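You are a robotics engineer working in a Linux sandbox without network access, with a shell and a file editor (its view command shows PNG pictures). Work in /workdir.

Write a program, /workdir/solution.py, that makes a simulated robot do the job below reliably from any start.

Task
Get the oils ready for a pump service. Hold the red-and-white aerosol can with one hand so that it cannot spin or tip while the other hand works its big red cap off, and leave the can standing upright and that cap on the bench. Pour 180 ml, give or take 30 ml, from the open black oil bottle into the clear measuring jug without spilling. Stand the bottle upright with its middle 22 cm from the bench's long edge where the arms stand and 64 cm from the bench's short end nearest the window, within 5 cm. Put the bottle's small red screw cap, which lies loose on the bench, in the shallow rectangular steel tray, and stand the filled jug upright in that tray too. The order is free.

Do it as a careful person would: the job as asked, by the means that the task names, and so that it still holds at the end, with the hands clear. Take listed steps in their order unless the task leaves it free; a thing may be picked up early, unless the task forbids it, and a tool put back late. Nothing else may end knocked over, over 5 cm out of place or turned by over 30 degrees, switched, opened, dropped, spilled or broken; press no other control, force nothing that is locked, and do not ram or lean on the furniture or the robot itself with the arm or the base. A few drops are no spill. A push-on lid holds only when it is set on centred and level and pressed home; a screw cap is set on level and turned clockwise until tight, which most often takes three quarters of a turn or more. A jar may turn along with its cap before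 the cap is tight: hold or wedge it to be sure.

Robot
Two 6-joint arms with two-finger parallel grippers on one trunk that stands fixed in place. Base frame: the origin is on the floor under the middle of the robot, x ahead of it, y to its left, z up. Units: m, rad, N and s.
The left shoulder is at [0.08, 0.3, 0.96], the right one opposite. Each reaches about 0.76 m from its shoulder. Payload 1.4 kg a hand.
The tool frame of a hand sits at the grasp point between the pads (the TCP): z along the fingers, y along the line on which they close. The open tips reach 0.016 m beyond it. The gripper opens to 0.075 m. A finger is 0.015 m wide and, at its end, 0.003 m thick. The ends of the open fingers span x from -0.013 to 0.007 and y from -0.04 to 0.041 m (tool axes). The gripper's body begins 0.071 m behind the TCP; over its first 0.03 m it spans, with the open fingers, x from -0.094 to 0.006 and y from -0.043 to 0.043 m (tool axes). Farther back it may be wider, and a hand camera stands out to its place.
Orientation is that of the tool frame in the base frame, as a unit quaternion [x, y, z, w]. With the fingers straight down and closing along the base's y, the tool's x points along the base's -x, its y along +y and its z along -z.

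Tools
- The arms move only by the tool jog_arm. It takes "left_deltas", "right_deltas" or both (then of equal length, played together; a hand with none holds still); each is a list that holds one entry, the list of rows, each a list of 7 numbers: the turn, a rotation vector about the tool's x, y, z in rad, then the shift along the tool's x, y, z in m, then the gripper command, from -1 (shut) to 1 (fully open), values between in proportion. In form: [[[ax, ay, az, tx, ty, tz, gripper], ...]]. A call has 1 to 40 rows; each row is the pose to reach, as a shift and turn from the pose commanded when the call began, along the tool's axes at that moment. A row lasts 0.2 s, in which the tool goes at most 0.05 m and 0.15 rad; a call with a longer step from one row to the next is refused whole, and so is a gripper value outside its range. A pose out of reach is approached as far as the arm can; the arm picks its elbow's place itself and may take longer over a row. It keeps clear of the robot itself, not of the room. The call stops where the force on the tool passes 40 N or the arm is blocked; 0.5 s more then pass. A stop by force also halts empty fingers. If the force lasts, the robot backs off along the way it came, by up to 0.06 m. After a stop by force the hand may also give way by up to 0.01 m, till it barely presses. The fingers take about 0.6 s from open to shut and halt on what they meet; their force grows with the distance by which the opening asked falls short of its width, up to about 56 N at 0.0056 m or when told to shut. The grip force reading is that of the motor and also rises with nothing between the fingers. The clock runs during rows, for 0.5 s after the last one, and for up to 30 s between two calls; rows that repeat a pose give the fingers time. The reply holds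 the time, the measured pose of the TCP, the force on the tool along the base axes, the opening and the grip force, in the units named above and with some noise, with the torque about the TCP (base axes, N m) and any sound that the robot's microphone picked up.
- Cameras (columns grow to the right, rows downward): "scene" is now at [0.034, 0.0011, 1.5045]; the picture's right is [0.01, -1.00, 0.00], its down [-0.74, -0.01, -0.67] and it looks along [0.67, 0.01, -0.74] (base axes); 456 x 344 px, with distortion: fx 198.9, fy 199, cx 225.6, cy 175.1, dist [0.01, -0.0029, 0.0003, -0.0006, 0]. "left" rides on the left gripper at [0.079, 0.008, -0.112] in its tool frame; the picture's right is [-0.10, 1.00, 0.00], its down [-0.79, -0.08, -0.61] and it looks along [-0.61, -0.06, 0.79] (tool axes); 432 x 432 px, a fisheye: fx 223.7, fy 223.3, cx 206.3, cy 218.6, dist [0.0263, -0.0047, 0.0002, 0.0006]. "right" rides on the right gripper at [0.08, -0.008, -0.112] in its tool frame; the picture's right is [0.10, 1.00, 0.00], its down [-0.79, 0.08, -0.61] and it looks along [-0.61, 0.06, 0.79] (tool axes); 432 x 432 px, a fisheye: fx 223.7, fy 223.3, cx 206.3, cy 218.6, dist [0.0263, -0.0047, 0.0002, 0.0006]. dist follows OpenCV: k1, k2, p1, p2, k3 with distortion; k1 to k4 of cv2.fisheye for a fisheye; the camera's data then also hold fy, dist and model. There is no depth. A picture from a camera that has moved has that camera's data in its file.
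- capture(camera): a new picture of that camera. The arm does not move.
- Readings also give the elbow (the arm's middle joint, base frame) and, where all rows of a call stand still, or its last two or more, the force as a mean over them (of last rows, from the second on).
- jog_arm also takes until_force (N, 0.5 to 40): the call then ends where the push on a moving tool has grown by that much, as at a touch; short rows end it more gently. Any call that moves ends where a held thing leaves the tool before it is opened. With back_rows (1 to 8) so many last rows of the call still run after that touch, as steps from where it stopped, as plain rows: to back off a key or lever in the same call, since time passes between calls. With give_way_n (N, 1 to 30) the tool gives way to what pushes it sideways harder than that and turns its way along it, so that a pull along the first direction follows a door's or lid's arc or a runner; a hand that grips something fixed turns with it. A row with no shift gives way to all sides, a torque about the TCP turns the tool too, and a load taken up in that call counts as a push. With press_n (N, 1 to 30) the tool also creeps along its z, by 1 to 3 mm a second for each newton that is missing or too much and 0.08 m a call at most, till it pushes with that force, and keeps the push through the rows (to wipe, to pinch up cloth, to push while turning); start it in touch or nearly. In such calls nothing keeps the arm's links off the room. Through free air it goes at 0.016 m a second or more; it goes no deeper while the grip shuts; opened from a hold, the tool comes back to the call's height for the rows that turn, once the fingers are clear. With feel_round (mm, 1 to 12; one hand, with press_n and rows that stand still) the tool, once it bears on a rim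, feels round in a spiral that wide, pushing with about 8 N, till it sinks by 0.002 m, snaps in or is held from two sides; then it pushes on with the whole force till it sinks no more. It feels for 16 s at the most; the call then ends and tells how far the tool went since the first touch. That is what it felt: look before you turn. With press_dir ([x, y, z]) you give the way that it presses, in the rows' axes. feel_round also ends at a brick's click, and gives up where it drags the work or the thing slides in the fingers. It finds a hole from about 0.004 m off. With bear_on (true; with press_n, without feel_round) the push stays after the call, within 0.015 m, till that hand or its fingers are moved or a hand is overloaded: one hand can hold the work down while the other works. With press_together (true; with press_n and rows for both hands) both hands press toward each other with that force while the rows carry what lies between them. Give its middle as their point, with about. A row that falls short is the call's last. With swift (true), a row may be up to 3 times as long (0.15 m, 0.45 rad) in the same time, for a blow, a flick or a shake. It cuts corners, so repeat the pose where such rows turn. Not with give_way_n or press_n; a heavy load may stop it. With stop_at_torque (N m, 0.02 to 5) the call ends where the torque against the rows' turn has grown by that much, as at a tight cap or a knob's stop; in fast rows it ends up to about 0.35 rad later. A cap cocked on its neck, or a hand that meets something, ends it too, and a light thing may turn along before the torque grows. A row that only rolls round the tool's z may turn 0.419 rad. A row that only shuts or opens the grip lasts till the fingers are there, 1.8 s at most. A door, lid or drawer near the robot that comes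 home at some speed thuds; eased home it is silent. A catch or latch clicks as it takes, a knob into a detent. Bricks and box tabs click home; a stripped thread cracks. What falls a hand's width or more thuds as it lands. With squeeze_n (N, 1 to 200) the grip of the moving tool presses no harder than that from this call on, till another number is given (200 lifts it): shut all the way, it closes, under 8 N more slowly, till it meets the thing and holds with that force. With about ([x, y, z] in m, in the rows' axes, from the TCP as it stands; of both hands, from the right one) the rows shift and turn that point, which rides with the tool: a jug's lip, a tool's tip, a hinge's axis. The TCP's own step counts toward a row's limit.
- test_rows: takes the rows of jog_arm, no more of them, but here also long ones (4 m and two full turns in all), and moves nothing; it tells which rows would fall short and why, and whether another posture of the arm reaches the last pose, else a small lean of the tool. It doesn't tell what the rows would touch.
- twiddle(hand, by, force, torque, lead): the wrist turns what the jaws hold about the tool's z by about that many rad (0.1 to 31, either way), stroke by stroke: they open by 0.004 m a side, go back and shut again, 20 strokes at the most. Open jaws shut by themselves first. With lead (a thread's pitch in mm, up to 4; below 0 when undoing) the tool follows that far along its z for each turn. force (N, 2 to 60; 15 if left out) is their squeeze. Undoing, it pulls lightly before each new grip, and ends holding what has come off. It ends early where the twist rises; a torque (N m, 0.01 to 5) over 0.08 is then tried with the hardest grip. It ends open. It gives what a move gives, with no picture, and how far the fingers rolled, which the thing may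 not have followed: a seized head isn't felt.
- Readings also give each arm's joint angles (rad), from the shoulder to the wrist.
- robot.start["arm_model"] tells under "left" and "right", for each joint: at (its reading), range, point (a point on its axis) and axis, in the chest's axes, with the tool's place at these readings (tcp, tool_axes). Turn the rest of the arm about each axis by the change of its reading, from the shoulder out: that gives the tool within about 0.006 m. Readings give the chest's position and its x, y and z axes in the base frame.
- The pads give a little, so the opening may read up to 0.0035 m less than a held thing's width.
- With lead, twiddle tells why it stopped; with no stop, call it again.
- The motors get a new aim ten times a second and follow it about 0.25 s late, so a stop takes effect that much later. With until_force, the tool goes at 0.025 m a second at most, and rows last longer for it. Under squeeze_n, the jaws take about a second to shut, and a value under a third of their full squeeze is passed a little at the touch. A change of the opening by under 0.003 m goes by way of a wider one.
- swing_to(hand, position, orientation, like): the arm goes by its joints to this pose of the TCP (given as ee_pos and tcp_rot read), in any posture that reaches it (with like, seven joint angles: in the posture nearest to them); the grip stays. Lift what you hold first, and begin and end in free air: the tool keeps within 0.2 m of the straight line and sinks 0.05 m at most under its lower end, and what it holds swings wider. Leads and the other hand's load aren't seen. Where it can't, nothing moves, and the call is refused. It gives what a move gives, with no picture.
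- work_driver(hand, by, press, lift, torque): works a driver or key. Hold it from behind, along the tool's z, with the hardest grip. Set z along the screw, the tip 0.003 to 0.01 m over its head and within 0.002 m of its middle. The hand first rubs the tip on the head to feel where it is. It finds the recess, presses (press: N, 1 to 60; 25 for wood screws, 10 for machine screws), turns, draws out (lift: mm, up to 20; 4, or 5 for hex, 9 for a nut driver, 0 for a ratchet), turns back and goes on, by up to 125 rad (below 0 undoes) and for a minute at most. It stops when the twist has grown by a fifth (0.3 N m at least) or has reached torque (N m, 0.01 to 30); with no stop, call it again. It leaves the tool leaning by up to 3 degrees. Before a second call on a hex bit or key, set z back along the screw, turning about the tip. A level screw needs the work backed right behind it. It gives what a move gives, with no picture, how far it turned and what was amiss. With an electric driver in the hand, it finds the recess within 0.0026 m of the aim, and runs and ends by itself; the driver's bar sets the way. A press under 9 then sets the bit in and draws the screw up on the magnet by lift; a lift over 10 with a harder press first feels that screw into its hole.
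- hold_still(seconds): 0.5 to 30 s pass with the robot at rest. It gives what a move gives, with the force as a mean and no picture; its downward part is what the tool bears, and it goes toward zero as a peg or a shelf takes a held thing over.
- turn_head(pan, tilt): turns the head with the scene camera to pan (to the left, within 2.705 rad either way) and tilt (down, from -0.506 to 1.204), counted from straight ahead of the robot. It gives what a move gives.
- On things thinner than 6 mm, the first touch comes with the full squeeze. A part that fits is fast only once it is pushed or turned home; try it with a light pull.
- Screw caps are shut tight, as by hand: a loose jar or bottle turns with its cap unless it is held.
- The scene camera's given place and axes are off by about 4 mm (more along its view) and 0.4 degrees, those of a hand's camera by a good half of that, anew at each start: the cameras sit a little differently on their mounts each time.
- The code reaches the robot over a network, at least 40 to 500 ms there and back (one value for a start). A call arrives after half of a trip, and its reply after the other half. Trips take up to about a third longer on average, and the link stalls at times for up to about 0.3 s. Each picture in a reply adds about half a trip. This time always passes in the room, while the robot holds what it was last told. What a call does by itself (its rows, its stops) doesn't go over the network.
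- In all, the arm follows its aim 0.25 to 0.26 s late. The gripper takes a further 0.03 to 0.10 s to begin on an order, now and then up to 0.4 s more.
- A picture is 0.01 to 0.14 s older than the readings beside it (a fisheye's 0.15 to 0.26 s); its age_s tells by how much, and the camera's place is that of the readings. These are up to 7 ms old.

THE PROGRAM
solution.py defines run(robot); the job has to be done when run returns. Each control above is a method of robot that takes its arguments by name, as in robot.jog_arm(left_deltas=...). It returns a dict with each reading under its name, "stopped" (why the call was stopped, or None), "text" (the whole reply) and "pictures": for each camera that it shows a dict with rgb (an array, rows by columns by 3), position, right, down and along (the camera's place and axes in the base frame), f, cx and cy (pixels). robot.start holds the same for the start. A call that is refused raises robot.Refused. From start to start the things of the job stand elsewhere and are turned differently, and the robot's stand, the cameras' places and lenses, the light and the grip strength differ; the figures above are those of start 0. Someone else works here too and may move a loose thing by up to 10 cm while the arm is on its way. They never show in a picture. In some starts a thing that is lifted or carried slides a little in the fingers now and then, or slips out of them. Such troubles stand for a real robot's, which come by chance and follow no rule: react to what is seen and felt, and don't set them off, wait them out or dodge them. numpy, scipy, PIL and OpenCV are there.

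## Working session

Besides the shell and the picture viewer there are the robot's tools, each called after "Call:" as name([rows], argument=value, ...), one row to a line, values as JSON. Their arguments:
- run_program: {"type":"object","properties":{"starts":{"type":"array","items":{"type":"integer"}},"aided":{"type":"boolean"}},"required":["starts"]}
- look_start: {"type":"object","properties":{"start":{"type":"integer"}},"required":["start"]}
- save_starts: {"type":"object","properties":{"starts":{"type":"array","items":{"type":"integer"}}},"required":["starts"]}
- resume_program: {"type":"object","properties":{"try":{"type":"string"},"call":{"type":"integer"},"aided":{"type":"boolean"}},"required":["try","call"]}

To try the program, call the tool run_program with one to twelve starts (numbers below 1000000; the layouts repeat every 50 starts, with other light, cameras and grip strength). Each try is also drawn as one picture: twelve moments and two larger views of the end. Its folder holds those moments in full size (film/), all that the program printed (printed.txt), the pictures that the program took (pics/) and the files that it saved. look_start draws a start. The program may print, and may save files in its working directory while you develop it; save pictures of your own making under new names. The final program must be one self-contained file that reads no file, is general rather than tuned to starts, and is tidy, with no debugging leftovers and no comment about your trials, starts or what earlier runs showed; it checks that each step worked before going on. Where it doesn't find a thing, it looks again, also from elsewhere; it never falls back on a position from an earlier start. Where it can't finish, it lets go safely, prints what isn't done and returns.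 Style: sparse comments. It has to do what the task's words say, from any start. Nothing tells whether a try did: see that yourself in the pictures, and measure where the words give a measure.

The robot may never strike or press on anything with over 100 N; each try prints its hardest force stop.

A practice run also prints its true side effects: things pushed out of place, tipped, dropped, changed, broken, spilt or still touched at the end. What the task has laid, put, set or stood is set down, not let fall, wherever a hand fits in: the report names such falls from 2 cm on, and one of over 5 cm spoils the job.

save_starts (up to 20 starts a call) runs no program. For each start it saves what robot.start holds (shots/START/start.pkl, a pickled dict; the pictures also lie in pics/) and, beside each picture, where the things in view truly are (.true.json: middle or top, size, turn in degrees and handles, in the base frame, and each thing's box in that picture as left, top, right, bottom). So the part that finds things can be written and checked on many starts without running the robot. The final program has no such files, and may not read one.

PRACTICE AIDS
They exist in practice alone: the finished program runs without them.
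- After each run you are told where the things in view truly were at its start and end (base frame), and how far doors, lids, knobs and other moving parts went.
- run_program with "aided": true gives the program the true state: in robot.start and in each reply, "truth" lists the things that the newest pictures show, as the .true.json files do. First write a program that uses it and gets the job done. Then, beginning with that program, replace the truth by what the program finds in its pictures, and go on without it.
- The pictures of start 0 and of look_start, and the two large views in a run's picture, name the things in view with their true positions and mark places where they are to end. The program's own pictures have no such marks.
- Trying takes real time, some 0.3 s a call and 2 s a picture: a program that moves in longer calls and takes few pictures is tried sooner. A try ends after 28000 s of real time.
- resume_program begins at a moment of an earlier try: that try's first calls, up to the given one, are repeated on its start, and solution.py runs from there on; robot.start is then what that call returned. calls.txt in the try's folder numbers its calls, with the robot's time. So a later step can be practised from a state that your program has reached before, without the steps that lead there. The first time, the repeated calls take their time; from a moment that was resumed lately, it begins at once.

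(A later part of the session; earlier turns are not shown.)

```bash
cd /workdir && cat dev/src/i_look.py dev/src/h_arm.py
```

```text
# ---------------------------------------------------------------- keeping track of the bench

LEAST = {'can': 0.28, 'open can': 0.24, 'big cap': 0.28, 'small cap': 0.3, 'bottle': 0.27, 'jug': 0.25, 'tray': 0.3}


class Lookout:
    """Knows where the things are, and moves the arms about to keep it so."""

    def __init__(self, robot):
        self.robot, self.now = robot, robot.start
        self.calibration = Calibration()
        self.arms = {side: Arm(self, side) for side in SIDES}
        self.things, self.clutter = {}, []
        self.votes = np.zeros(len(JUG_TURNS))

    def other(self, arm):
        return self.arms[SIDES[arm.side == 'left']]

    def holder(self, name):
        return next((arm for arm in self.arms.values() if arm.held is not None and arm.held is self.things.get(name)), None)

    def standing(self, without=None):
        return [thing for name, thing in self.things.items() if thing is not without and not self.holder(name)]

    def space(self, arm, without=None):
        return Space(self.standing(without) + self.clutter, self.other(arm).balls())

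    def in_tray(self, thing, margin=0.):
        tray = self.things.get('tray')
        return tray not in (None, thing) and (np.abs((thing.at - tray.at) @ turn(2, tray.yaw))[:2] < np.array([TRAY_X, TRAY_Y]) - margin).all()

    def travel(self, arm, goal):
        arm.follow(self.space(arm).route(arm.side, arm.aim, goal, arm.hand(), arm.held is not None))

    def park(self, arm):
        rest = fk(arm.side, [1.1 if arm.side == 'left' else -1.1, -0.3, 1.7, 0.9, 0, 0])
        if np.abs(offset(arm.aim, rest)).max() > 0.05:
            arm.trim = np.zeros(6)
            self.travel(arm, rest)

    def vantages(self, arm, point, azimuths, ranges, elevations, steeper=0.2):
        """Hand poses whose camera sees a point a little below the fingertips, and how good each is."""
        azimuth, distance, elevation = grid(azimuths, ranges, elevations).T
        eyes = point - distance[:, None] * aimed(azimuth, elevation)[..., 2]
        R = aimed(azimuth, elevation + steeper)
        poses = pose(eyes - R @ CAMERA_ON_HAND, R)
        score = self.space(arm).rate(arm.side, poses[:, None], arm.hand(), 0.05)
        sight = eyes[:, None] + (point - eyes)[:, None] * np.linspace(0, 0.9, 12)[:, None]
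        others = Space([thing for thing in self.standing() if apart(thing.at, point) > 0.02 and thing.kind != 'tray'])
        return poses, np.where(score > 0.01, score - 0.5 * np.maximum(0.05 - others.gap(sight, 0), 0), -1)

    def overlook(self, arm, point, azimuth, elevation=0.75, distance=0.27):
        azimuths = azimuth + np.linspace(-1.2, 1.2, 13)
        ranges, elevations = [0.27, 0.32, 0.38], [0.5, 0.65, 0.8, 0.95]
        poses, score = self.vantages(arm, point, azimuths, ranges, elevations)
        score -= np.abs(grid(azimuths, ranges, elevations) - [azimuth, distance, elevation]) @ [0.015, 0.05, 0.02]
        if score.max() < -0.5:
            raise Cramped('no place to look from')
        note('overlook', *grid(azimuths, ranges, elevations)[score.argmax()])  #D
        self.travel(arm, poses[score.argmax()])
        arm.wait(1)

    def snap(self, arm=None):
        """A picture from a hand's camera, or from the head's, with what the robot itself covers of it."""
        camera = arm.side if arm else 'scene'
        reply = self.robot.capture(camera=camera)
        view = View(reply['pictures'][camera])
        if arm:
            view.T = self.calibration.hand_camera(camera, arm.q, view.read)
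            view.free = view.without([apply(view.T @ np.linalg.inv(view.read) @ arm.read, part) for part in hand_solids(arm.width)])
        else:
            view.T = self.calibration.scene_camera(view.read)
        for each in self.arms.values():
            if each is not arm:
                view.covers += arm_solids(each.side, ik(each.side, each.pose), each.width)
            if each.held is not None:
                view.covers.append(apply(each.pose @ each.hold, skin(each.held.kind)))
        note_view(self, camera, reply, view)  #D
        return view

    def solids(self, without=None):
        return [apply(thing.frame, skin(thing.kind)) for thing in self.standing(without) if thing.kind not in ('jug', 'tray')]

    def sight(self, view, thing):
        far = np.linalg.norm(thing.middle - view.eye) + 0.03
        return Sight(view, [cover for cover in view.covers + self.solids(thing) if np.linalg.norm(cover.mean(0) - view.eye) < far])

    def bench_map(self):
        """The bench's top as the head's camera saw it at the start, and where it was in view."""
        self.scene.T = self.calibration.scene_camera(self.scene.read)
        known = (PLANE[..., 0] > self.edge + 0.01) & (PLANE[..., 0] < self.edge + 0.9) & (PLANE[..., 1] > self.end + 0.02) & self.scene.inside(PLANE)
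        return sample(log_grey(self.scene.rgb), self.scene.project(PLANE), cv2.INTER_CUBIC), known

    def register(self, arm, view):
        """Aligns a hand's picture with the bench's map and learns the arm's errors from it."""
        bench, known = self.bench_map()
        free, view.free = view.free, view.without(view.covers + self.solids())
        found = self.calibration.count(arm.side) > 1 and align(view, view.T, bench, known, self.scene.eye)
        found = found or align(view, align_roughly(view, bench, known), bench, known, self.scene.eye)
        view.free = free
        if not found:
            note('register failed')  #D
            return False
        note('register', offset(view.T, found[0]) * [1, 1, 1, .0573, .0573, .0573])  #D
        before = self.calibration.offsets(arm.side).copy()
        self.calibration.add(arm.side, arm.q, view.read, found[0], found[1], found[2] @ np.kron(np.eye(2), self.scene.T[:3, :3]))
        arm.aim = fk(arm.side, ik(arm.side, arm.aim) + self.calibration.offsets(arm.side) - before)
        view.T = self.calibration.hand_camera(arm.side, arm.q, view.read)
        LOG[-1]['T'] = view.T  #D
        return True

    def vacant(self, thing, places):
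        """The places on the bench where no other thing stands."""
        others = Space([other for other in self.standing(thing) if other.kind != 'tray'])
        room = 0.015 if thing.kind == 'tray' else 0.6 * BLOCKS[thing.kind][0, 2:5].max()
        return places[(others.gap(places[:, None], room) > 0) & (places[:, 0] > self.edge)]

    def candidates(self, view, thing):
        """Where in the arms' reach the head's camera sees something like this thing."""
        pitch = PITCH[thing.kind]
        places = grid(np.arange(self.edge + 0.02, self.edge + 0.37, pitch), np.arange(-0.55, 0.55, pitch), [BENCH_Z])
        finds = Sight(view, view.covers + self.solids(thing)).search(thing, self.vacant(thing, places), 4)
        note('candidates', thing.kind, *[told(find) for find in finds])  #D
        return [find.thing for find in finds if find.quality > LEAST[thing.kind]]

    def track(self, sight, thing, lift=0.):
        """The thing's best fit: near its place, or else as far off as someone may have moved it."""
        def around(radius):
            steps = grid(*[np.arange(-radius, radius + 1e-6, PITCH[thing.kind])] * 2, [0])
            return thing.at + steps[np.linalg.norm(steps, axis=1) <= radius]

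        least = LEAST[thing.kind]
        find = sight.search(thing, around(0.02), 2)[0] if thing.kind == 'jug' else sight.refine(thing, 0.006, lift)
        if find.quality < least + 0.1:
            far = sight.search(thing, self.vacant(thing, around(0.135)))[0]
            note('   far', told(far))  #D
            if far.share > 0.5 and far.quality > max(least, find.quality) + (0.08 if apart(far.thing.at, thing.at) > 0.025 else 0):
                return far
        return find

    def lean_votes(self, strength):
        self.votes = strength * np.exp(-(wrap(JUG_TURNS - self.things['jug'].yaw) / 0.15) ** 2)

    def vote(self, sight, jug):
        """Adds a view's say on which way the jug is turned, and tells whether that is settled."""
        self.votes = self.votes + sight.jug_turn(jug.at)
        jug.yaw = JUG_TURNS[self.votes.argmax()]
        return self.votes.max() - self.votes[np.abs(wrap(JUG_TURNS - jug.yaw)) > 0.4].max() > 0.3

    def update(self, view, thing, trust, lift=0.):
        """Takes a thing's place from a view, as far as that is trusted. Tells whether it is 'there', 'moved', 'missing' or 'hidden'."""
        sight, least = self.sight(view, thing), LEAST[thing.kind]
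        if not lift:
            thing.at[2] = BENCH_Z + TRAY_FLOOR * self.in_tray(thing)
        if sight.match(cues_of(thing), thing.frame[None], 0.002)[1, 0] < (0.3 if trust == 1 else 0.55):
            return 'hidden'
        find = self.track(sight, thing, lift)
        note('  ', thing.kind, told(find), 'shift', find.thing.at - thing.at, 'trust', trust)  #D
        if find.quality < least:
            return 'missing' if trust == 1 or find.quality < 0.5 * least else 'hidden'
        shift, twist = find.thing.at - thing.at, wrap(find.thing.yaw - thing.yaw, np.pi)
        moved_off = np.linalg.norm(shift) > 0.025 or abs(twist) > 0.3
        share = 1 if moved_off else trust
        thing.at, thing.yaw = thing.at + share * shift, thing.yaw + share * twist
        if moved_off and thing.kind == 'jug':
            self.lean_votes(0.1)
        if moved_off or trust:
            thing.sure = trust > 0 and (thing.kind != 'jug' or self.vote(sight, thing))
        return 'moved' if moved_off else 'there'

    def review(self, arm, focus=None, head=True):
        """Looks over the bench with a hand's camera and the head's; tells whether all is as it was thought to be."""
        view = self.snap(arm)
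        trust = 0.5 * (arm.held is None and self.register(arm, view))
        states = {thing: self.update(view, thing, 1 if thing is focus else trust) if thing is focus or np.linalg.norm(thing.middle - view.eye) < 0.45 else 'hidden'
                  for thing in self.standing()}
        if states.get(focus) == 'hidden':
            states[focus] = 'missing'
        if head and 'hidden' in states.values():
            view = self.snap()
            states.update({thing: self.update(view, thing, 0) for thing, state in states.items() if state == 'hidden'})
        for thing, state in states.items():
            thing.sure &= state != 'missing'
        note('review', *[f'{t.kind}:{s}' for t, s in states.items() if s in ('moved', 'missing')])  #D
        return not {'moved', 'missing'} & set(states.values())

    def confirm(self, arm, thing):
        """A close look that refines a thing's place as this hand sees it."""
        state = self.update(self.snap(arm), thing, 1, 0.004)
        thing.sure &= state == 'there'
        return state == 'there'

    def locate(self, thing):
        """Looks for a thing at its last place from several sides, then wherever the head's camera sees its like."""
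        free = [arm for arm in self.arms.values() if arm.held is None]

        def seen():
            arm = min(free, key=lambda arm: apart(BASE[arm.side], thing.at))
            if len(free) == 2:
                self.park(self.other(arm))
            for azimuth in np.array([0, -1.3, 0.9, -0.6]) * np.sign(BASE[arm.side][1]):
                try:
                    self.overlook(arm, thing.middle, azimuth, 0.85)
                except Cramped:
                    continue
                before = self.votes
                self.review(arm, thing, head=False)
                if thing.sure or (azimuth and self.votes is before):
                    break
            return thing.sure

        if not free or seen():
            return thing.sure
        last = thing.at, thing.yaw
        for arm in free:
            self.park(arm)
        for guess in self.candidates(self.snap(), thing):
            thing.at, thing.yaw = guess.at, guess.yaw
            if apart(guess.at, last[0]) > 0.03 and seen():
                return True
        thing.at, thing.yaw = last
        return False

    def clear_doubts(self):
        for thing in self.standing():
            if not thing.sure and not self.locate(thing):
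                note('NOT FOUND', thing.kind)  #D
                if thing.kind in ('jug', 'tray'):
                    raise Trouble(f'the {thing.kind} was not found')

    def look_about(self):
        """Finds the bench's edges and, roughly, the things, with the head's camera."""
        self.now = self.robot.turn_head(pan=-0.5, tilt=0.95)
        self.now = self.robot.hold_still(seconds=0.5)
        aside = self.snap()
        self.now = self.robot.turn_head(pan=0, tilt=1.0)
        self.now = self.robot.hold_still(seconds=0.5)
        views = [self.snap() for _ in range(3)]
        scene = self.scene = views[-1]
        scene.rgb = np.mean([view.rgb for view in views], 0)
        self.edge = bench_edge(scene)
        self.end = (bench_end(scene, self.edge) + bench_end(aside, self.edge)) / 2
        self.goal = np.array([self.edge + 0.22, self.end + 0.64, BENCH_Z])
        note('edges', np.array([self.edge - TRUTH.get('edge', 0), self.end - TRUTH.get('end', 0)]))  #D
        self.things = {}
        for kind in ('can', 'bottle', 'small cap', 'tray', 'jug'):
            guesses = self.candidates(scene, Thing(kind, self.goal))
            if not guesses:
                raise Trouble(f'the {kind} was not found')
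            self.things[kind] = guesses[0]
        scene.free = scene.without(scene.covers + self.solids())

    def calibrate(self, arm):
        sign = np.sign(BASE[arm.side][1])
        for y, azimuth in ((0.3, 0), (0.06, -1.3), (0.08, -0.3), (0.3, 0.7), (0.2, -0.8), (0.4, -0.3), (0.15, 0.3)):
            self.overlook(arm, np.array([self.edge + 0.17, sign * y, BENCH_Z + 0.06]), sign * azimuth, 0.85, 0.33)
            self.review(arm, head=False)
            if self.calibration.count(arm.side) >= 4:
                break
        self.park(arm)
        if self.calibration.count(arm.side) < 2:
            raise Trouble(f"the {arm.side} hand's pictures do not match the bench")

    def survey(self):
        self.look_about()
        self.clutter = [Thing('clutter', np.array([self.edge, 0, BENCH_Z]))]
        for arm in self.arms.values():
            self.calibrate(arm)
        self.clear_doubts()
        far = np.max([thing.at for thing in self.things.values()], 0)
        self.clutter = [Thing('clutter', np.array([far[0] + 0.17, 0, BENCH_Z])), Thing('clutter', np.array([0, far[1] + 0.2, BENCH_Z]), np.pi / 2)]

# ---------------------------------------------------------------- arm control

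class Arm:
    """Drives one soft arm to true poses, allowing for its joint offsets, friction and load."""
    STICK = np.array([0.003, 0.01, 0.006, 0.006, 0.005, 0.004])

    def __init__(self, job, side):
        self.job, self.side = job, side
        self.opening, self.clearance, self.load = OPEN, OPEN, 0.
        self.held, self.hold, self.grip, self.way = None, np.eye(4), 0., None
        self.resync()

    def resync(self):
        self.command, self.aim = self.read, self.pose
        self.trim, self.drag = np.zeros(6), np.zeros(6)

    @property
    def read(self):
        return pose(self.job.now[self.side + '_ee_pos'], Rotation.from_quat(self.job.now[self.side + '_tcp_rot']).as_matrix())

    @property
    def q(self):
        raw, mirror = self.job.now[self.side + '_joint angles'], -1 if self.side == 'left' else 1
        return np.array([mirror * raw[0], raw[1], raw[3], raw[4], mirror * (raw[5] - np.pi / 2), mirror * raw[6]])

    @property
    def pose(self):
        return self.job.calibration.correct(self.side, self.q, self.read)

    @property
    def width(self):
        return self.job.now[self.side + '_grip_width']

    @property
    def gripping(self):
        return self.held is not None and abs(self.width - self.grip) < 0.008

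    def hand(self):
        if self.held is None:
            return hand_balls(self.opening)
        points = apply(self.hold, skin(self.held.kind))
        return np.vstack([hand_balls(self.width), np.c_[points, np.zeros(len(points))]])

    def balls(self):
        return arm_balls(self.side, ik(self.side, self.pose), self.hand())

    def play(self, path, load=None, **options):
        """Follows true poses, one a row, while the load that is allowed for goes over to the given one."""
        side, q = self.side, ik(self.side, path)
        loads = np.linspace(self.load, self.load if load is None else load, len(path) + 1)[1:]
        centre = apply(path @ self.hold, 0.07 * UP[None])[:, 0]
        motors = q - self.job.calibration.offsets(side) - loads[:, None] * sag(side, q, centre) + self.trim
        for motor, step in zip(motors, np.diff(q, axis=0, prepend=ik(side, self.aim)[None])):
            self.drag = np.clip(self.drag + step, -np.maximum(self.STICK, -self.drag), np.maximum(self.STICK, self.drag))
            motor += self.drag
        commands = [self.command, *fk(side, np.clip(motors, LOW, HIGH))]
        commands = np.concatenate([line(a, b, 0.048, 0.145) for a, b in zip(commands, commands[1:])])
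        self.aim, self.load = path[-1], loads[-1]
        grip = 2 * self.opening / OPEN - 1
        for part in np.array_split(commands, 1 + (len(commands) - 1) // 40):
            local = np.linalg.inv(self.command) @ part
            rows = np.c_[rotvec(local[:, :3, :3]), local[:, :3, 3], np.full(len(part), grip)]
            self.job.now = self.job.robot.jog_arm(**{self.side + '_deltas': [rows.tolist()]}, **options)
            self.command = part[-1]
            note_move(self, part)  #D
            stop = self.job.now['stopped']
            if stop:
                self.resync()
                if 'left the tool' in stop and self.job.other(self).gripping == (self.job.other(self).held is not None):
                    self.grip = np.inf
                raise Trouble(f'the {side} arm was stopped: {stop}')

    def follow(self, legs):
        """Eases along each leg in turn."""
        path, last = [], self.aim
        for leg in legs:
            first, final = line(last, leg[0], 0.012, 0.04), line(leg[-2] if len(leg) > 1 else last, leg[-1], 0.008, 0.03)
            path += [final] if len(leg) == 1 else [first, leg[1:-1], final]
            last = leg[-1]
        self.play(np.concatenate(path))

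    def slide(self, goal, step=0.008, **options):
        self.play(line(self.aim, goal, step, 0.04), **options)

    def wait(self, rows=2, **options):
        self.play(np.array([self.aim] * rows), **options)

    def settle(self, tolerance=0.0015, tries=3):
        for _ in range(tries):
            error = offset(self.pose, self.aim)
            if np.linalg.norm(error[:3]) < tolerance and np.linalg.norm(error[3:]) < 10 * tolerance:
                break
            self.trim = self.trim + ik(self.side, self.aim) - ik(self.side, self.pose)
            self.wait()

    def jaws(self, opening):
        if opening != self.opening:
            self.opening = opening
            self.wait(4)
```

```bash
cd /workdir && cat dev/src/j_hand.py; cat dev/src/z_debug.py
```

```text
# ---------------------------------------------------------------- picking up and setting down

WEIGHT = {'can': 3.4, 'open can': 3.3, 'bottle': 4.6, 'jug': 1.45, 'small cap': 0., 'big cap': 0.}
ML_WEIGHT = 0.0086


def spots_round(centre, radii):
    steps = np.vstack([[0, 0, 0]] + [r * heading(AZIMUTHS[::4]) for r in radii])
    return np.r_[centre[:2], BENCH_Z] + steps, np.linalg.norm(steps, axis=1)


def frames_at(spots, merit, yaws):
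    return pose(spots[:, None], turn(2, yaws)).reshape(-1, 4, 4), np.repeat(merit, len(yaws))


def approaches(tools, ways):
    return np.stack([moved(tools, -back * ways) for back in (1, 0.5, 0)] + [moved(tools, 0.04 * UP)], 1)


class Handler(Lookout):
    @property
    def poured(self):
        return millilitres(self.things['jug'].oil) if 'jug' in self.things else 0.

    def weight(self, thing):
        return WEIGHT[thing.kind] + ML_WEIGHT * self.poured * {'bottle': -1, 'jug': 1}.get(thing.kind, 0)

    def choose_grip(self, thing, grips, sides, need, usable=None):
        """The best arm and grip with enough clearance; usable tells how well one serves what follows."""
        paths, hand = approaches(thing.frame @ grips.poses, grips.ways @ thing.frame[:3, :3].T), hand_balls(grips.opening)
        scores = np.array([self.space(self.arms[side], thing).rate(side, paths, hand) + grips.merit - 0.01 * i for i, side in enumerate(sides)])
        best = need, None
        for i, k in np.array(np.unravel_index(np.argsort(-scores, None), scores.shape)).T:
            if scores[i, k] <= best[0]:
                break
            score = min(scores[i, k], usable(self.arms[sides[i]], k)) if usable else scores[i, k]
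            if score > best[0]:
                best = score, (self.arms[sides[i]], k)
        note('grip', thing.kind, best[0], best[1] and (best[1][0].side, best[1][1]))  #D
        return best[1]

    def pick(self, thing, grips, sides, need, usable=None):
        for _ in range(4):
            self.clear_doubts()
            if not thing.sure:
                break
            choice = self.choose_grip(thing, grips, sides, need, usable)
            if choice is None:
                raise Cramped(f'no room to take the {thing.kind}')
            arm, k = choice
            self.park(self.other(arm))
            if self.reach(arm, thing, grips, k):
                self.close(arm, thing, grips, k)
                return arm
        raise Trouble(f'the {thing.kind} is not where it was seen')

    def reach(self, arm, thing, grips, k):
        """Brings the open fingers round a thing; gives up as soon as something is found to have moved."""
        def stage(back):
            return moved(thing.frame @ grips.poses[k], -back * thing.frame[:3, :3] @ grips.ways[k])

        arm.opening = arm.clearance = grips.opening
        self.overlook(arm, thing.middle, bearing(stage(0)[:3, 2]))
        if not self.review(arm, thing):
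            return False
        self.travel(arm, stage(1))
        start = arm.aim
        for back in (0.45, 0):
            arm.settle()
            arm.wait(1)
            if not self.confirm(arm, thing):
                arm.slide(start, 0.012)
                return False
            if back:
                arm.slide(stage(1))
            arm.way = grips.ways[k] @ grips.poses[k, :3, :3]
            arm.slide(stage(back))
        arm.settle(0.003, 1)
        return True

    def close(self, arm, thing, grips, k):
        arm.jaws(0.)
        note('closed', thing.kind, arm.width)  #D
        if abs(arm.width - grips.width) > grips.tolerance:
            thing.sure = False
            raise Trouble(f'the fingers missed the {thing.kind}')
        nominal = np.linalg.inv(grips.poses[k])
        arm.held, arm.grip = thing, arm.width
        arm.hold = moved(nominal, (np.linalg.inv(arm.pose) @ thing.frame - nominal)[:3, 3] * [1, 0, 1])
        arm.aim = thing.frame @ np.linalg.inv(arm.hold)
        arm.slide(moved(arm.aim, 0.01 * UP), 0.002, load=self.weight(thing))
        arm.slide(moved(arm.aim, 0.02 * UP))
        arm.settle(0.004, 2)
        self.snap(arm)  #D

    def let_go(self, arm):
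        arm.held, arm.load = None, 0.
        arm.jaws(arm.clearance)
        way, arm.way = arm.way, None
        arm.slide(moved(arm.aim, -arm.aim[:3, :3] @ way), 0.012)
        arm.trim = np.zeros(6)

    def place_scores(self, arm, thing, frames, hold, way, opening):
        tools, space = frames @ np.linalg.inv(hold), self.space(arm, thing)
        score = space.rate(arm.side, approaches(tools, tools[:, :3, :3] @ way), hand_balls(opening))
        some = score > -0.02
        score[some] = np.minimum(score[some], 0.16 * score[some].clip(0) + space.gap(apply(frames[some], skin(thing.kind)), 0))
        return score

    def usable(self, thing, grips, options, bonus):
        """A rating of grips by the best place that each lets the thing be set down in."""
        def rate(arm, k):
            T, (frames, merit) = grips.poses[k], options()
            return (self.place_scores(arm, thing, frames, np.linalg.inv(T), grips.ways[k] @ T[:3, :3], grips.opening) + merit).max() + bonus
        return rate

    def place(self, arm, options):
        """Sets the held thing down on the best of the frames that options gives, with their merits."""
        thing = arm.held
        for _ in range(3):
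            frames, merit = options()
            score = self.place_scores(arm, thing, frames, arm.hold, arm.way, arm.clearance)
            if score.max() < -0.01:
                raise Cramped(f'no room to set the {thing.kind} down')
            frame = frames[np.where(score >= -0.01, score + merit, -1).argmax()]
            note('place', thing.kind, (score + merit).max(), frame[:3, 3])  #D
            tool = frame @ np.linalg.inv(arm.hold)
            self.travel(arm, moved(tool, 0.04 * UP))
            arm.settle(0.002)
            if self.review(arm):
                break
            self.clear_doubts()
        else:
            raise Trouble(f'the place for the {thing.kind} could not be made sure of')
        arm.slide(moved(tool, 0.012 * UP))
        arm.settle(0.002, 2)
        arm.slide(moved(tool, -0.003 * UP), 0.004)
        arm.wait(3, load=0.)
        self.snap(arm)  #D
        thing.at, thing.yaw, thing.sure = frame[:3, 3].copy(), bearing(frame[:3, 0]), True
        if thing.kind == 'jug':
            self.lean_votes(0.5)
        self.let_go(arm)
        self.snap(arm)  #D

    def free_places(self, thing, taker=None):
        """Bare spots on the bench, out of the way of all that is still to be done, and within reach of an arm that is to take the thing."""
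        others = self.standing(thing)
        ys = [other.at[1] for other in others]
        spots = grid(self.edge + np.arange(0.06, 0.3, 0.03), np.arange(min(ys) - 0.1, max(ys) + 0.05, 0.03), [BENCH_Z])
        room = np.minimum(Space(others + self.clutter).gap(spots[:, None], CAN_R), np.linalg.norm(spots - self.goal, axis=1) - 0.13)
        bench, _ = self.bench_map()
        contrast = cv2.dilate(np.abs(blur(bench, 1) - blur(bench, 12)), cv2.getStructuringElement(cv2.MORPH_ELLIPSE, (41, 41)))
        room -= 0.3 * np.maximum(sample(contrast, ((spots - PLANE[0, 0]) / RES)[:, [1, 0]]) - 0.25, 0)
        room -= np.array([self.in_tray(replace(thing, at=spot)) for spot in spots])
        if taker:
            room -= 0.7 * np.maximum(np.linalg.norm((spots - BASE[taker.side])[:, :2], axis=1) - 0.54, 0) + 0.7 * np.maximum(spots[:, 1] - 0.1, 0)
        best = np.argsort(-room)[:32]
        return frames_at(spots[best], 0.4 * (np.minimum(room[best], 0.1) - 0.1), AZIMUTHS[::2])

    def recover(self):
        """Takes note of what has slipped out of a hand, and takes the empty hands away."""
        for arm in self.arms.values():
            if arm.held is not None and not arm.gripping:
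                thing, frame = arm.held, arm.pose @ arm.hold
                thing.at, thing.yaw, thing.sure = np.r_[frame[:2, 3], BENCH_Z], bearing(frame[:3, 0]), False
                if thing.kind == 'jug':
                    self.lean_votes(0.1)
                arm.held, arm.load = None, 0.
                arm.resync()
        for arm in self.arms.values():
            if arm.held is None and arm.way is not None:
                self.let_go(arm)
        for arm in self.arms.values():
            if arm.held is None:
                self.park(arm)


import pickle, traceback, time
LOG, TRUTH, JOB = [], {}, []
HALF = {'can': .081, 'open can': .081, 'big cap': .023, 'small cap': .011, 'bottle': .1115, 'jug': .0725, 'tray': .011}


def show(a):
    if isinstance(a, (tuple, list)): return '(' + ' '.join(map(show, a)) + ')'
    if isinstance(a, np.ndarray): return '[' + ' '.join('%.1f' % (1000 * v) for v in a.ravel()) + ']'
    return '%.4g' % a if isinstance(a, float) else str(a)


def note(*a):
    open('log.txt', 'a').write(' '.join(map(show, a)) + '\n')


def told(find):
    kind = find.thing.kind; t = TRUTH.get(kind.replace('open ', '')); s = '%.2f/%.2f' % (find.quality, find.share)
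    if t is None: return s + show(find.thing.at)
    per = {'jug': 2 * np.pi, 'bottle': np.pi, 'tray': np.pi}.get(kind)
    return s + '<%.0f %.0f %.0f%s>' % (*(1e3 * (find.thing.at + HALF[kind] * UP - t[:3])), ' %.0fd' % np.degrees(wrap(find.thing.yaw - t[3], per)) if per else '')


def note_move(arm, part):
    now, s = arm.job.now, arm.side
    e = offset(arm.pose, arm.aim) * [1, 1, 1, .0573, .0573, .0573]
    who = [f.name for f in traceback.extract_stack()[-6:-2]]
    LOG.append(dict(kind='move', side=s, commands=ik(s, part), q=ik(s, arm.read), load=arm.load, held=arm.held and arm.held.kind, hold=arm.hold, clock=now['clock'], who=who, opening=arm.opening, force=now[s + '_force'], torque=now[s + '_wrist_torque']))
    note('   ~', s[0], who[-2] + '.' + who[-1], now['clock'], arm.pose[:3, 3], 'e', e, 'F', now[s + '_force'], 'w', arm.width, now['stopped'] or '', now.get('heard') or '')
    if now['stopped']: note('STOP', now['stopped'], now['text'][:300])
    if now.get('heard'): note('HEARD', now['heard'])


def note_view(job, camera, reply, view):
    seen = {}; tag = '.'.join(f.name for f in traceback.extract_stack()[-4:-2])
    for t in reply.get('truth', []):
        if t['name'].startswith('front'): TRUTH['edge'], TRUTH['end'] = t['top'][0] - .125, t['top'][1] - .73
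        if 'centre' not in t or 'size' not in t: continue
        k = {'motor oil bottle': 'bottle', 'measuring jug': 'jug', 'penetrating oil can': 'can', 'steel parts tray': 'tray'}.get(t['name'])
        if t['name'] == 'lid': k = 'big cap' if t['size'][0] > .05 else 'small cap'
        if k is None: continue
        yaw = np.radians(t['yaw'])
        seen[k] = TRUTH[k] = np.r_[np.array(t['centre']) - (k == 'jug') * .012 * heading(yaw), yaw, t.get('tilt', 0)]
    LOG.append(dict(kind='view', camera=camera, tag=tag, picture=reply['pictures'][camera], T=view.T, truth=dict(TRUTH), seen=seen, clock=job.now['clock'], now={k: v for k, v in job.now.items() if k not in ('pictures', 'text', 'truth')},
                    x=job.calibration.x.copy(), things={k: (t.kind, t.at.copy(), t.yaw, t.oil) for k, t in job.things.items()},
                    arms={s: dict(q=ik(s, a.pose), held=a.held and a.held.kind, hold=a.hold, width=a.width) for s, a in job.arms.items()}))
    held = [(a.held.kind, seen[k][:3] - apply(a.pose @ a.hold, HALF[k] * UP[None])[0], 'tilt', seen[k][4]) for a in job.arms.values() for k in seen if a.held is not None and a.held is job.things.get(k)]
    note('view', sum(e['kind'] == 'view' for e in LOG) - 1, camera, tag, *held)


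plain_run = run


def run(robot):
    try:
        plain_run(robot)
    except Exception:
        note('CRASH', traceback.format_exc()); print('CRASH')
    note('cpu', time.process_time())
    pickle.dump(LOG, open('log.pkl', 'wb'))
```

```bash
cd /workdir && cat dev/src/k_job.py
```

```text
# ---------------------------------------------------------------- the job

TARGET_ML = 180


class Job(Handler):
    # The can

    def can_places(self):
        spots, distance = spots_round(self.can_home, [0.015, 0.03])
        crowding = np.maximum(0.13 - np.linalg.norm(spots - self.goal, axis=1), 0)
        frames, merit = frames_at(spots, -0.3 * distance - 0.6 * crowding, np.array([0, -0.2, 0.2]))
        return frames, merit - merit.max() - 0.02 * np.abs(bearing(frames[:, :3, 0]))

    def meeting(self, holder, puller, grasp):
        """The holder's pose that lets both hands reach the can; grasp is the puller's pose on the can."""
        sign = 1 if holder.side == 'right' else -1
        x, y, z, azimuth, lean = grid(np.arange(0.26, 0.5, 0.04), [-0.14, -0.08, -0.02, 0.04], np.arange(0.87, 1.08, 0.04),
                                      np.arange(1.3, 2.05, 0.15), [0.15, 0.3, 0.45]).T
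        frames = pose(np.c_[x, sign * y, z], turn(2, sign * azimuth) @ turn(1, lean) @ turn(2, -bearing(np.linalg.inv(holder.hold)[:3, 2])))
        held, pulls, axis = frames @ np.linalg.inv(holder.hold), frames @ grasp, frames[:, :3, 2]
        back = frames[:, :3, :3] @ heading(bearing(grasp[:3, 2]))
        holds, pulls = np.stack([held, moved(held, -0.06 * axis)], 1), np.stack([moved(pulls, -0.09 * back), pulls, moved(pulls, 0.1 * axis)], 1)
        easy = (slack(ik(holder.side, holds)).min(1) > 0.15) & (slack(ik(puller.side, pulls)).min(1) > 0.15)
        space = Space(self.standing() + self.clutter)
        score = np.minimum(space.rate(holder.side, holds[easy], holder.hand(), 0.05), space.rate(puller.side, pulls[easy], hand_balls(OPEN), 0.05))
        if score.max() < 0.01:
            raise Cramped('no room for both hands at the can')
        score -= (0.1 * np.maximum(self.edge + 0.04 - x, 0) + 0.02 * z + 0.005 * lean)[easy]
        note('meet', score.max(), frames[easy][score.argmax(), :3, 3], lean[easy][score.argmax()])  #D
        return held[easy][score.argmax()]

    def spot_cap(self, arm, can):
        """The held can's frame, shifted to where this hand sees its cap."""
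        arm.wait(1)
        sight, cues = Sight(self.snap(arm)), [cap_cue(1, BIG_CAP_FOOT, [0])]
        shift = climb(lambda trials, sharp: sight.match(cues, moved(can, trials), sharp)[0], np.zeros(3), [0.009] * 3, 0.008)
        find = Find(None, *sight.match(cues, moved(can, shift)[None], 0.001)[:, 0])
        note('cap seen', find.quality, find.share, shift)  #D
        if find.quality < LEAST['can']:
            raise Trouble('the big cap was not seen on the can')
        return moved(can, shift)

    def pull_cap(self, holder, puller):
        azimuth = bearing(np.linalg.inv(holder.hold)[:3, 2]) + np.pi
        grasp = pose((BIG_CAP_FOOT + 0.028) * UP - 0.007 * heading(azimuth), aimed(azimuth, 0.7))
        self.travel(holder, self.meeting(holder, puller, grasp))
        holder.settle(0.003)
        can = holder.pose @ holder.hold
        way, axis = 0.09 * can[:3, :3] @ heading(azimuth), can[:3, 2]
        puller.opening = puller.clearance = OPEN
        self.travel(puller, moved(can @ grasp, -way))
        puller.way = way @ puller.aim[:3, :3]
        for back in (0.5, 0):
            puller.settle()
            can = self.spot_cap(puller, can)
            puller.slide(moved(can @ grasp, -back * way))
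        puller.settle(0.003, 1)
        self.snap(puller)  #D
        puller.jaws(0.)
        note('closed', 'big cap', puller.width)  #D
        if abs(puller.width - 2 * CAN_R) > 0.005:
            raise Trouble('the fingers missed the big cap')

        def span():
            return (puller.pose - holder.pose)[:3, 3] @ axis

        before, puller.grip = span(), puller.width
        for arm, pull in itertools.islice(itertools.cycle([(puller, 0.03), (holder, -0.022)]), 8):
            arm.slide(moved(arm.aim, pull * axis), 0.005)
            if span() - before > 0.065:
                break
        if span() - before < 0.05 or abs(puller.width - puller.grip) > 0.008 or not holder.gripping:
            raise Trouble('the big cap did not come off')
        holder.held.kind = 'open can'
        puller.held = self.things['big cap'] = Thing('big cap', can[:3, 3])
        puller.hold = np.linalg.inv(moved(grasp, -BIG_CAP_FOOT * UP))
        puller.way = np.array([0.02, 0, -0.07]) @ aimed(0., 0.7)
        self.snap(puller)  #D
        puller.slide(moved(puller.aim, -way), 0.015)

    def uncap(self, need):
        can = self.things['can']
        if can.kind == 'can':
            holder = self.holder('can')
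            if holder is None:
                holder = self.pick(can, can_grips(), ('right', 'left'), need)
                self.can_home = can.at.copy()
            self.pull_cap(holder, self.other(holder))
        if holder := self.holder('can'):
            self.park(self.other(holder))
            self.place(holder, self.can_places)
            self.park(holder)
        if puller := self.holder('big cap'):
            self.place(puller, lambda: self.free_places(self.things['big cap']))
            self.park(puller)

    # The bottle

    def bottle_places(self):
        spots, distance = spots_round(self.goal, [0.013, 0.025])
        return frames_at(spots, -0.45 * distance, AZIMUTHS)

    def turn_bottle(self, need):
        """Lifts the bottle by its neck and stands it where a hand can take it by its narrow side."""
        bottle, right, grips, necks = self.things['bottle'], self.arms['right'], bottle_grips(), neck_grips()
        spots = np.vstack([spots_round(centre, [0.04, 0.08])[0] for centre in (bottle.at, self.goal)])
        spots = spots[spots[:, 0] > self.edge + 0.08]
        frames, merit = frames_at(spots, -0.08 * np.linalg.norm(spots - bottle.at, axis=1), AZIMUTHS[::2])
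        space, paths = self.space(right, bottle), approaches(frames @ grips.poses[1], frames[:, :3, :3] @ grips.ways[1])
        ease = np.minimum(space.rate('right', paths, hand_balls(OPEN)), space.gap(apply(frames, skin('bottle')), 0)) + merit
        best = np.argsort(-ease)[:40]
        options = np.concatenate([frames[best], frames[best] @ pose([0, 0, 0], turn(2, np.pi))]), np.tile(ease[best] - 0.04, 2)
        arm = self.holder('bottle') or self.pick(bottle, necks, ('right',), need, self.usable(bottle, necks, lambda: options, 0.01))
        self.place(arm, lambda: options)

    def take_bottle(self, need):
        bottle, arm = self.things['bottle'], self.holder('bottle')
        if arm and arm.grip > 0.045:
            return arm
        self.clear_doubts()
        if arm or self.choose_grip(bottle, bottle_grips(), ('right',), need + 0.003) is None:
            self.turn_bottle(need)
        return self.pick(bottle, bottle_grips(), ('right',), need - 0.003)

    def pour_poses(self, arm, azimuth, sense, tilts):
        """Tool poses that tip the held bottle over its broad side, with the mouth above the jug."""
        tool = np.linalg.inv(arm.hold)
        tool = pose([0, 0, 0], turn(2, -np.pi * (tool[0, 2] < 0))) @ tool
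        across = sense * heading(azimuth + np.pi / 2)
        upright = np.cos(np.minimum(tilts, np.pi / 2))[:, None]
        mouth = self.things['jug'].at + (JUG_H + 0.075 + 0.1 * upright ** 2) * UP - (0.024 + 0.1 * np.maximum(1 - tilts[:, None] / 0.8, 0)) * across
        R = turn(2, azimuth) @ turn(0, -sense * tilts)
        return pose(mouth - R @ (MOUTH * UP), R) @ tool

    def plan_pour(self, arm, watcher):
        """Which way the bottle is tipped, and from where the other hand's camera watches the level."""
        tilts, jug = np.radians([0, 25, 50, 70, 90, 107]), self.things['jug']
        options = grid(AZIMUTHS - np.pi, [1, -1])
        paths = np.array([self.pour_poses(arm, azimuth, sense, tilts) for azimuth, sense in options])
        score = Space(self.standing() + self.clutter).rate(arm.side, paths, arm.hand(), 0.02)
        score += Space(self.standing(jug) + self.clutter).rate(arm.side, paths, arm.hand(), 0.05)
        poses, sight = self.vantages(watcher, jug.at + 0.02 * UP, AZIMUTHS, [0.28, 0.32], [0.36, 0.45], 0.33)
        sight -= np.tile([0, 0.004, 0.004, 0.008], len(AZIMUTHS))
        good = np.argsort(-sight)[:40]
        poses, sight, best = poses[good], sight[good], (0, None)
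        for k in np.argsort(-score):
            if score[k] + sight[0] <= best[0]:
                break
            centres, radii = arm_balls(arm.side, ik(arm.side, paths[k]), arm.hand())
            swept = Space([], (centres.reshape(-1, 3), np.tile(radii, len(tilts))))
            watch = np.minimum(sight, swept.rate(watcher.side, poses[:, None], watcher.hand(), 0.05))
            if min(score[k], watch.max()) > 0.005 and score[k] + watch.max() > best[0]:
                best = score[k] + watch.max(), (*options[k], poses[watch.argmax()])
        note('pour plan', best[0], best[1] and best[1][:2], best[1] and best[1][2][:3, 3], best[1] and bearing(best[1][2][:3, 2]))  #D
        if best[1] is None:
            raise Cramped('no room to pour')
        return best[1]

    def line_up(self, arm, watcher):
        """Brings the bottle and the watching hand to the jug; gives the way to tip and the jug as the watcher sees it."""
        jug, watcher.opening = self.things['jug'], OPEN
        for _ in range(4):
            self.clear_doubts()
            azimuth, sense, post = self.plan_pour(arm, watcher)
            self.overlook(watcher, jug.middle, bearing(post[:3, 2]))
            if not self.review(watcher, jug):
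                continue
            self.travel(watcher, post)
            self.travel(arm, self.pour_poses(arm, azimuth, sense, np.zeros(1))[0])
            seen = self.track(self.sight(self.snap(watcher), jug), jug)
            note('from the post', told(seen), seen.thing.at - jug.at)  #D
            if seen.quality > 0.8 * LEAST['jug'] and apart(seen.thing.at, jug.at) < 0.025:
                return azimuth, sense, seen
            jug.sure = False
        raise Trouble('the jug is not where it was seen')

    def pour(self, arm):
        watcher, jug = self.other(arm), self.things['jug']
        azimuth, sense, seen = self.line_up(arm, watcher)
        tilt, levels = 0., []

        def tip(end, step):
            nonlocal tilt
            start, tilt = tilt, end
            tilts = np.linspace(start, end, 2 + int(abs(end - start) / step))[1:]
            arm.play(self.pour_poses(arm, azimuth, sense, np.radians(tilts)), self.weight(arm.held))

        def gauge():
            view = self.snap(watcher)
            depth = oil_depth(view, seen.thing.at, jug.oil + 0.016)
            if not depth and (jug.oil > 0.007 or self.sight(view, jug).refine(seen.thing, 0.002).quality < 0.5 * seen.quality):
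                jug.sure = False
                raise Trouble('the jug was lost from sight while pouring')
            jug.oil = depth or jug.oil
            levels.append((self.now['clock'], self.poured))
            note('pour', self.now['clock'], tilt, self.poured)  #D

        def fill():
            del levels[:]
            gauge()
            while True:
                (then, was), (now, level) = levels[-3:][0], levels[-1]
                rate = max(level - was, 0) / max(now - then, 0.1)
                if level + rate * (0.3 + 0.18 * (now - then)) > TARGET_ML - 3 or tilt > 112:
                    return tilt
                wanted = np.clip((TARGET_ML - level) / 4, 7, 18)
                tip(tilt + (np.clip((wanted - rate) / 8, 0, 1) if level else 2 if tilt < 86 else 1), 1.1)
                gauge()

        try:
            arm.settle(0.004, 2)
            for end, step in ((55, 3), (76, 2)):
                tip(end, step)
                arm.settle(0.003, 2)
            for _ in range(3):
                reached = fill()
                tip(74, 5)
                arm.wait(5)
                gauge()
                if self.poured > TARGET_ML - 12 or reached > 112:
                    break
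                tip(reached - 2, 2)
        finally:
            if arm.gripping:
                tip(min(tilt, 70), 6)
                tip(0, 4)
        self.park(watcher)

    def fill_jug(self, need):
        self.pour(self.take_bottle(need))
        if self.poured < TARGET_ML - 22:
            raise Trouble('too little oil came out')

    def stand_bottle(self, need):
        bottle, necks = self.things['bottle'], neck_grips()
        arm = self.holder('bottle') or self.pick(bottle, necks, ('right',), need, self.usable(bottle, necks, self.bottle_places, 0.01))
        self.place(arm, self.bottle_places)
        self.park(arm)

    # The tray

    def tray_places(self, along, across):
        spots = apply(self.things['tray'].frame, grid(np.r_[along, np.negative(along)], across, [TRAY_FLOOR]))
        return frames_at(spots, np.zeros(len(spots)), AZIMUTHS)

    def stow(self, name, grips, places, need):
        thing, arm, tray = self.things[name], self.holder(name), self.things['tray']
        if arm is None:
            tray.sure = False
            arm = self.pick(thing, grips, ('left',), need, self.usable(thing, grips, places, 0.025))
        self.place(arm, places)
        thing.sure = False
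        self.clear_doubts()

    def stow_cap(self, need):
        """Where the left hand has no room to take the cap, the right one first moves it into the open."""
        cap, grips, left, right = self.things['small cap'], small_cap_grips(), self.arms['left'], self.arms['right']

        def places():
            return self.tray_places([0.058], [-0.022, 0, 0.022])

        if not self.holder('small cap'):
            self.clear_doubts()
            self.park(right)
            if self.choose_grip(cap, grips, ('left',), need + 0.004, self.usable(cap, grips, places, 0.025)) is None:
                spots = self.free_places(cap, left)
                self.pick(cap, grips, ('right',), need, self.usable(cap, grips, lambda: spots, 0.025))
        if right.held is cap:
            self.place(right, lambda: self.free_places(cap, left))
            self.park(right)
        self.stow('small cap', grips, places, need)

    def stow_jug(self, need):
        self.stow('jug', jug_grips(), lambda: self.tray_places([0.02, 0.026], [0]), need)

    # The whole

    def undone(self):
        """The steps that are still open, with their names and the things that they take in hand."""
        things, held = self.things, self.holder
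        filled = self.poured >= TARGET_ML - 22
        steps = [(self.uncap, 'taking the cap off the can', ('can', 'big cap'), things['can'].kind == 'open can'),
                 (self.fill_jug, 'pouring the oil', () if filled else ('bottle',), filled),
                 (self.stand_bottle, 'standing the bottle in its place', ('bottle',), apart(things['bottle'].at, self.goal) < 0.036),
                 (self.stow_cap, 'putting the small cap in the tray', ('small cap',), self.in_tray(things['small cap'], 0.01)),
                 (self.stow_jug, 'standing the jug in the tray', ('jug',), self.in_tray(things['jug'], 0.04))]
        return [(step, name, any(map(held, takes))) for step, name, takes, done in steps if not done or any(map(held, takes))]

    def attempt(self, action, *arguments):
        """Runs an action and gives its trouble, if any, once the hands are safe again."""
        try:
            action(*arguments)
        except (Trouble, self.robot.Refused) as trouble:
            note('TROUBLE', trouble, [f.name for f in traceback.extract_tb(trouble.__traceback__)])  #D
            if action != self.recover:
                any(self.attempt(self.recover) is None for _ in range(3))
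            return trouble

    def inspect(self):
        for thing in self.standing():
            thing.sure = False
        self.clear_doubts()

    def work(self):
        """Takes the open steps in turn; one that fails waits for the others and is tried with less clearance."""
        failures, cramped, inspected = Counter(), Counter(), False
        for _ in range(30):
            steps = self.undone()
            if any(step == self.fill_jug for step, _, _ in steps):
                steps = [entry for entry in steps if entry[0] != self.stow_jug and (entry[0] != self.stand_bottle or failures[self.fill_jug] >= 6)]
            steps = [(not busy, failures[step], i, step) for i, (step, _, busy) in enumerate(steps) if failures[step] < 6]
            if not steps:
                if inspected:
                    return
                self.attempt(self.inspect)
                inspected = True
                continue
            step, inspected = min(steps)[-1], False
            note('==', step.__name__)  #D
            trouble = self.attempt(step, 0.008 - 0.004 * min(cramped[step], 3))
            failures[step] += trouble is not None
            cramped[step] += isinstance(trouble, Cramped)

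    def rise(self):
        for arm in self.arms.values():
            arm.follow([fk(arm.side, ik(arm.side, arm.aim) - np.outer(np.linspace(0.05, 0.75, 13), np.eye(6)[1]))])
            self.park(arm)

    def finish(self):
        for arm in self.arms.values():
            if arm.held is not None:
                self.attempt(self.place, arm, lambda: self.free_places(arm.held))
            self.attempt(self.park, arm)


def run(robot):
    job = Job(robot)
    trouble = job.attempt(job.rise) or job.attempt(job.survey) and job.attempt(job.survey)
    if trouble:
        print(f'Nothing is done: {trouble}.')
        return
    job.work()
    job.finish()
    for _, name, _ in job.undone():
        print(f'Not done: {name}.')
    for name, thing in job.things.items():
        if not thing.sure:
            print(f'Not seen standing in its place at the end: the {name}.')
    print(f'The jug holds about {job.poured:.0f} ml.')
```

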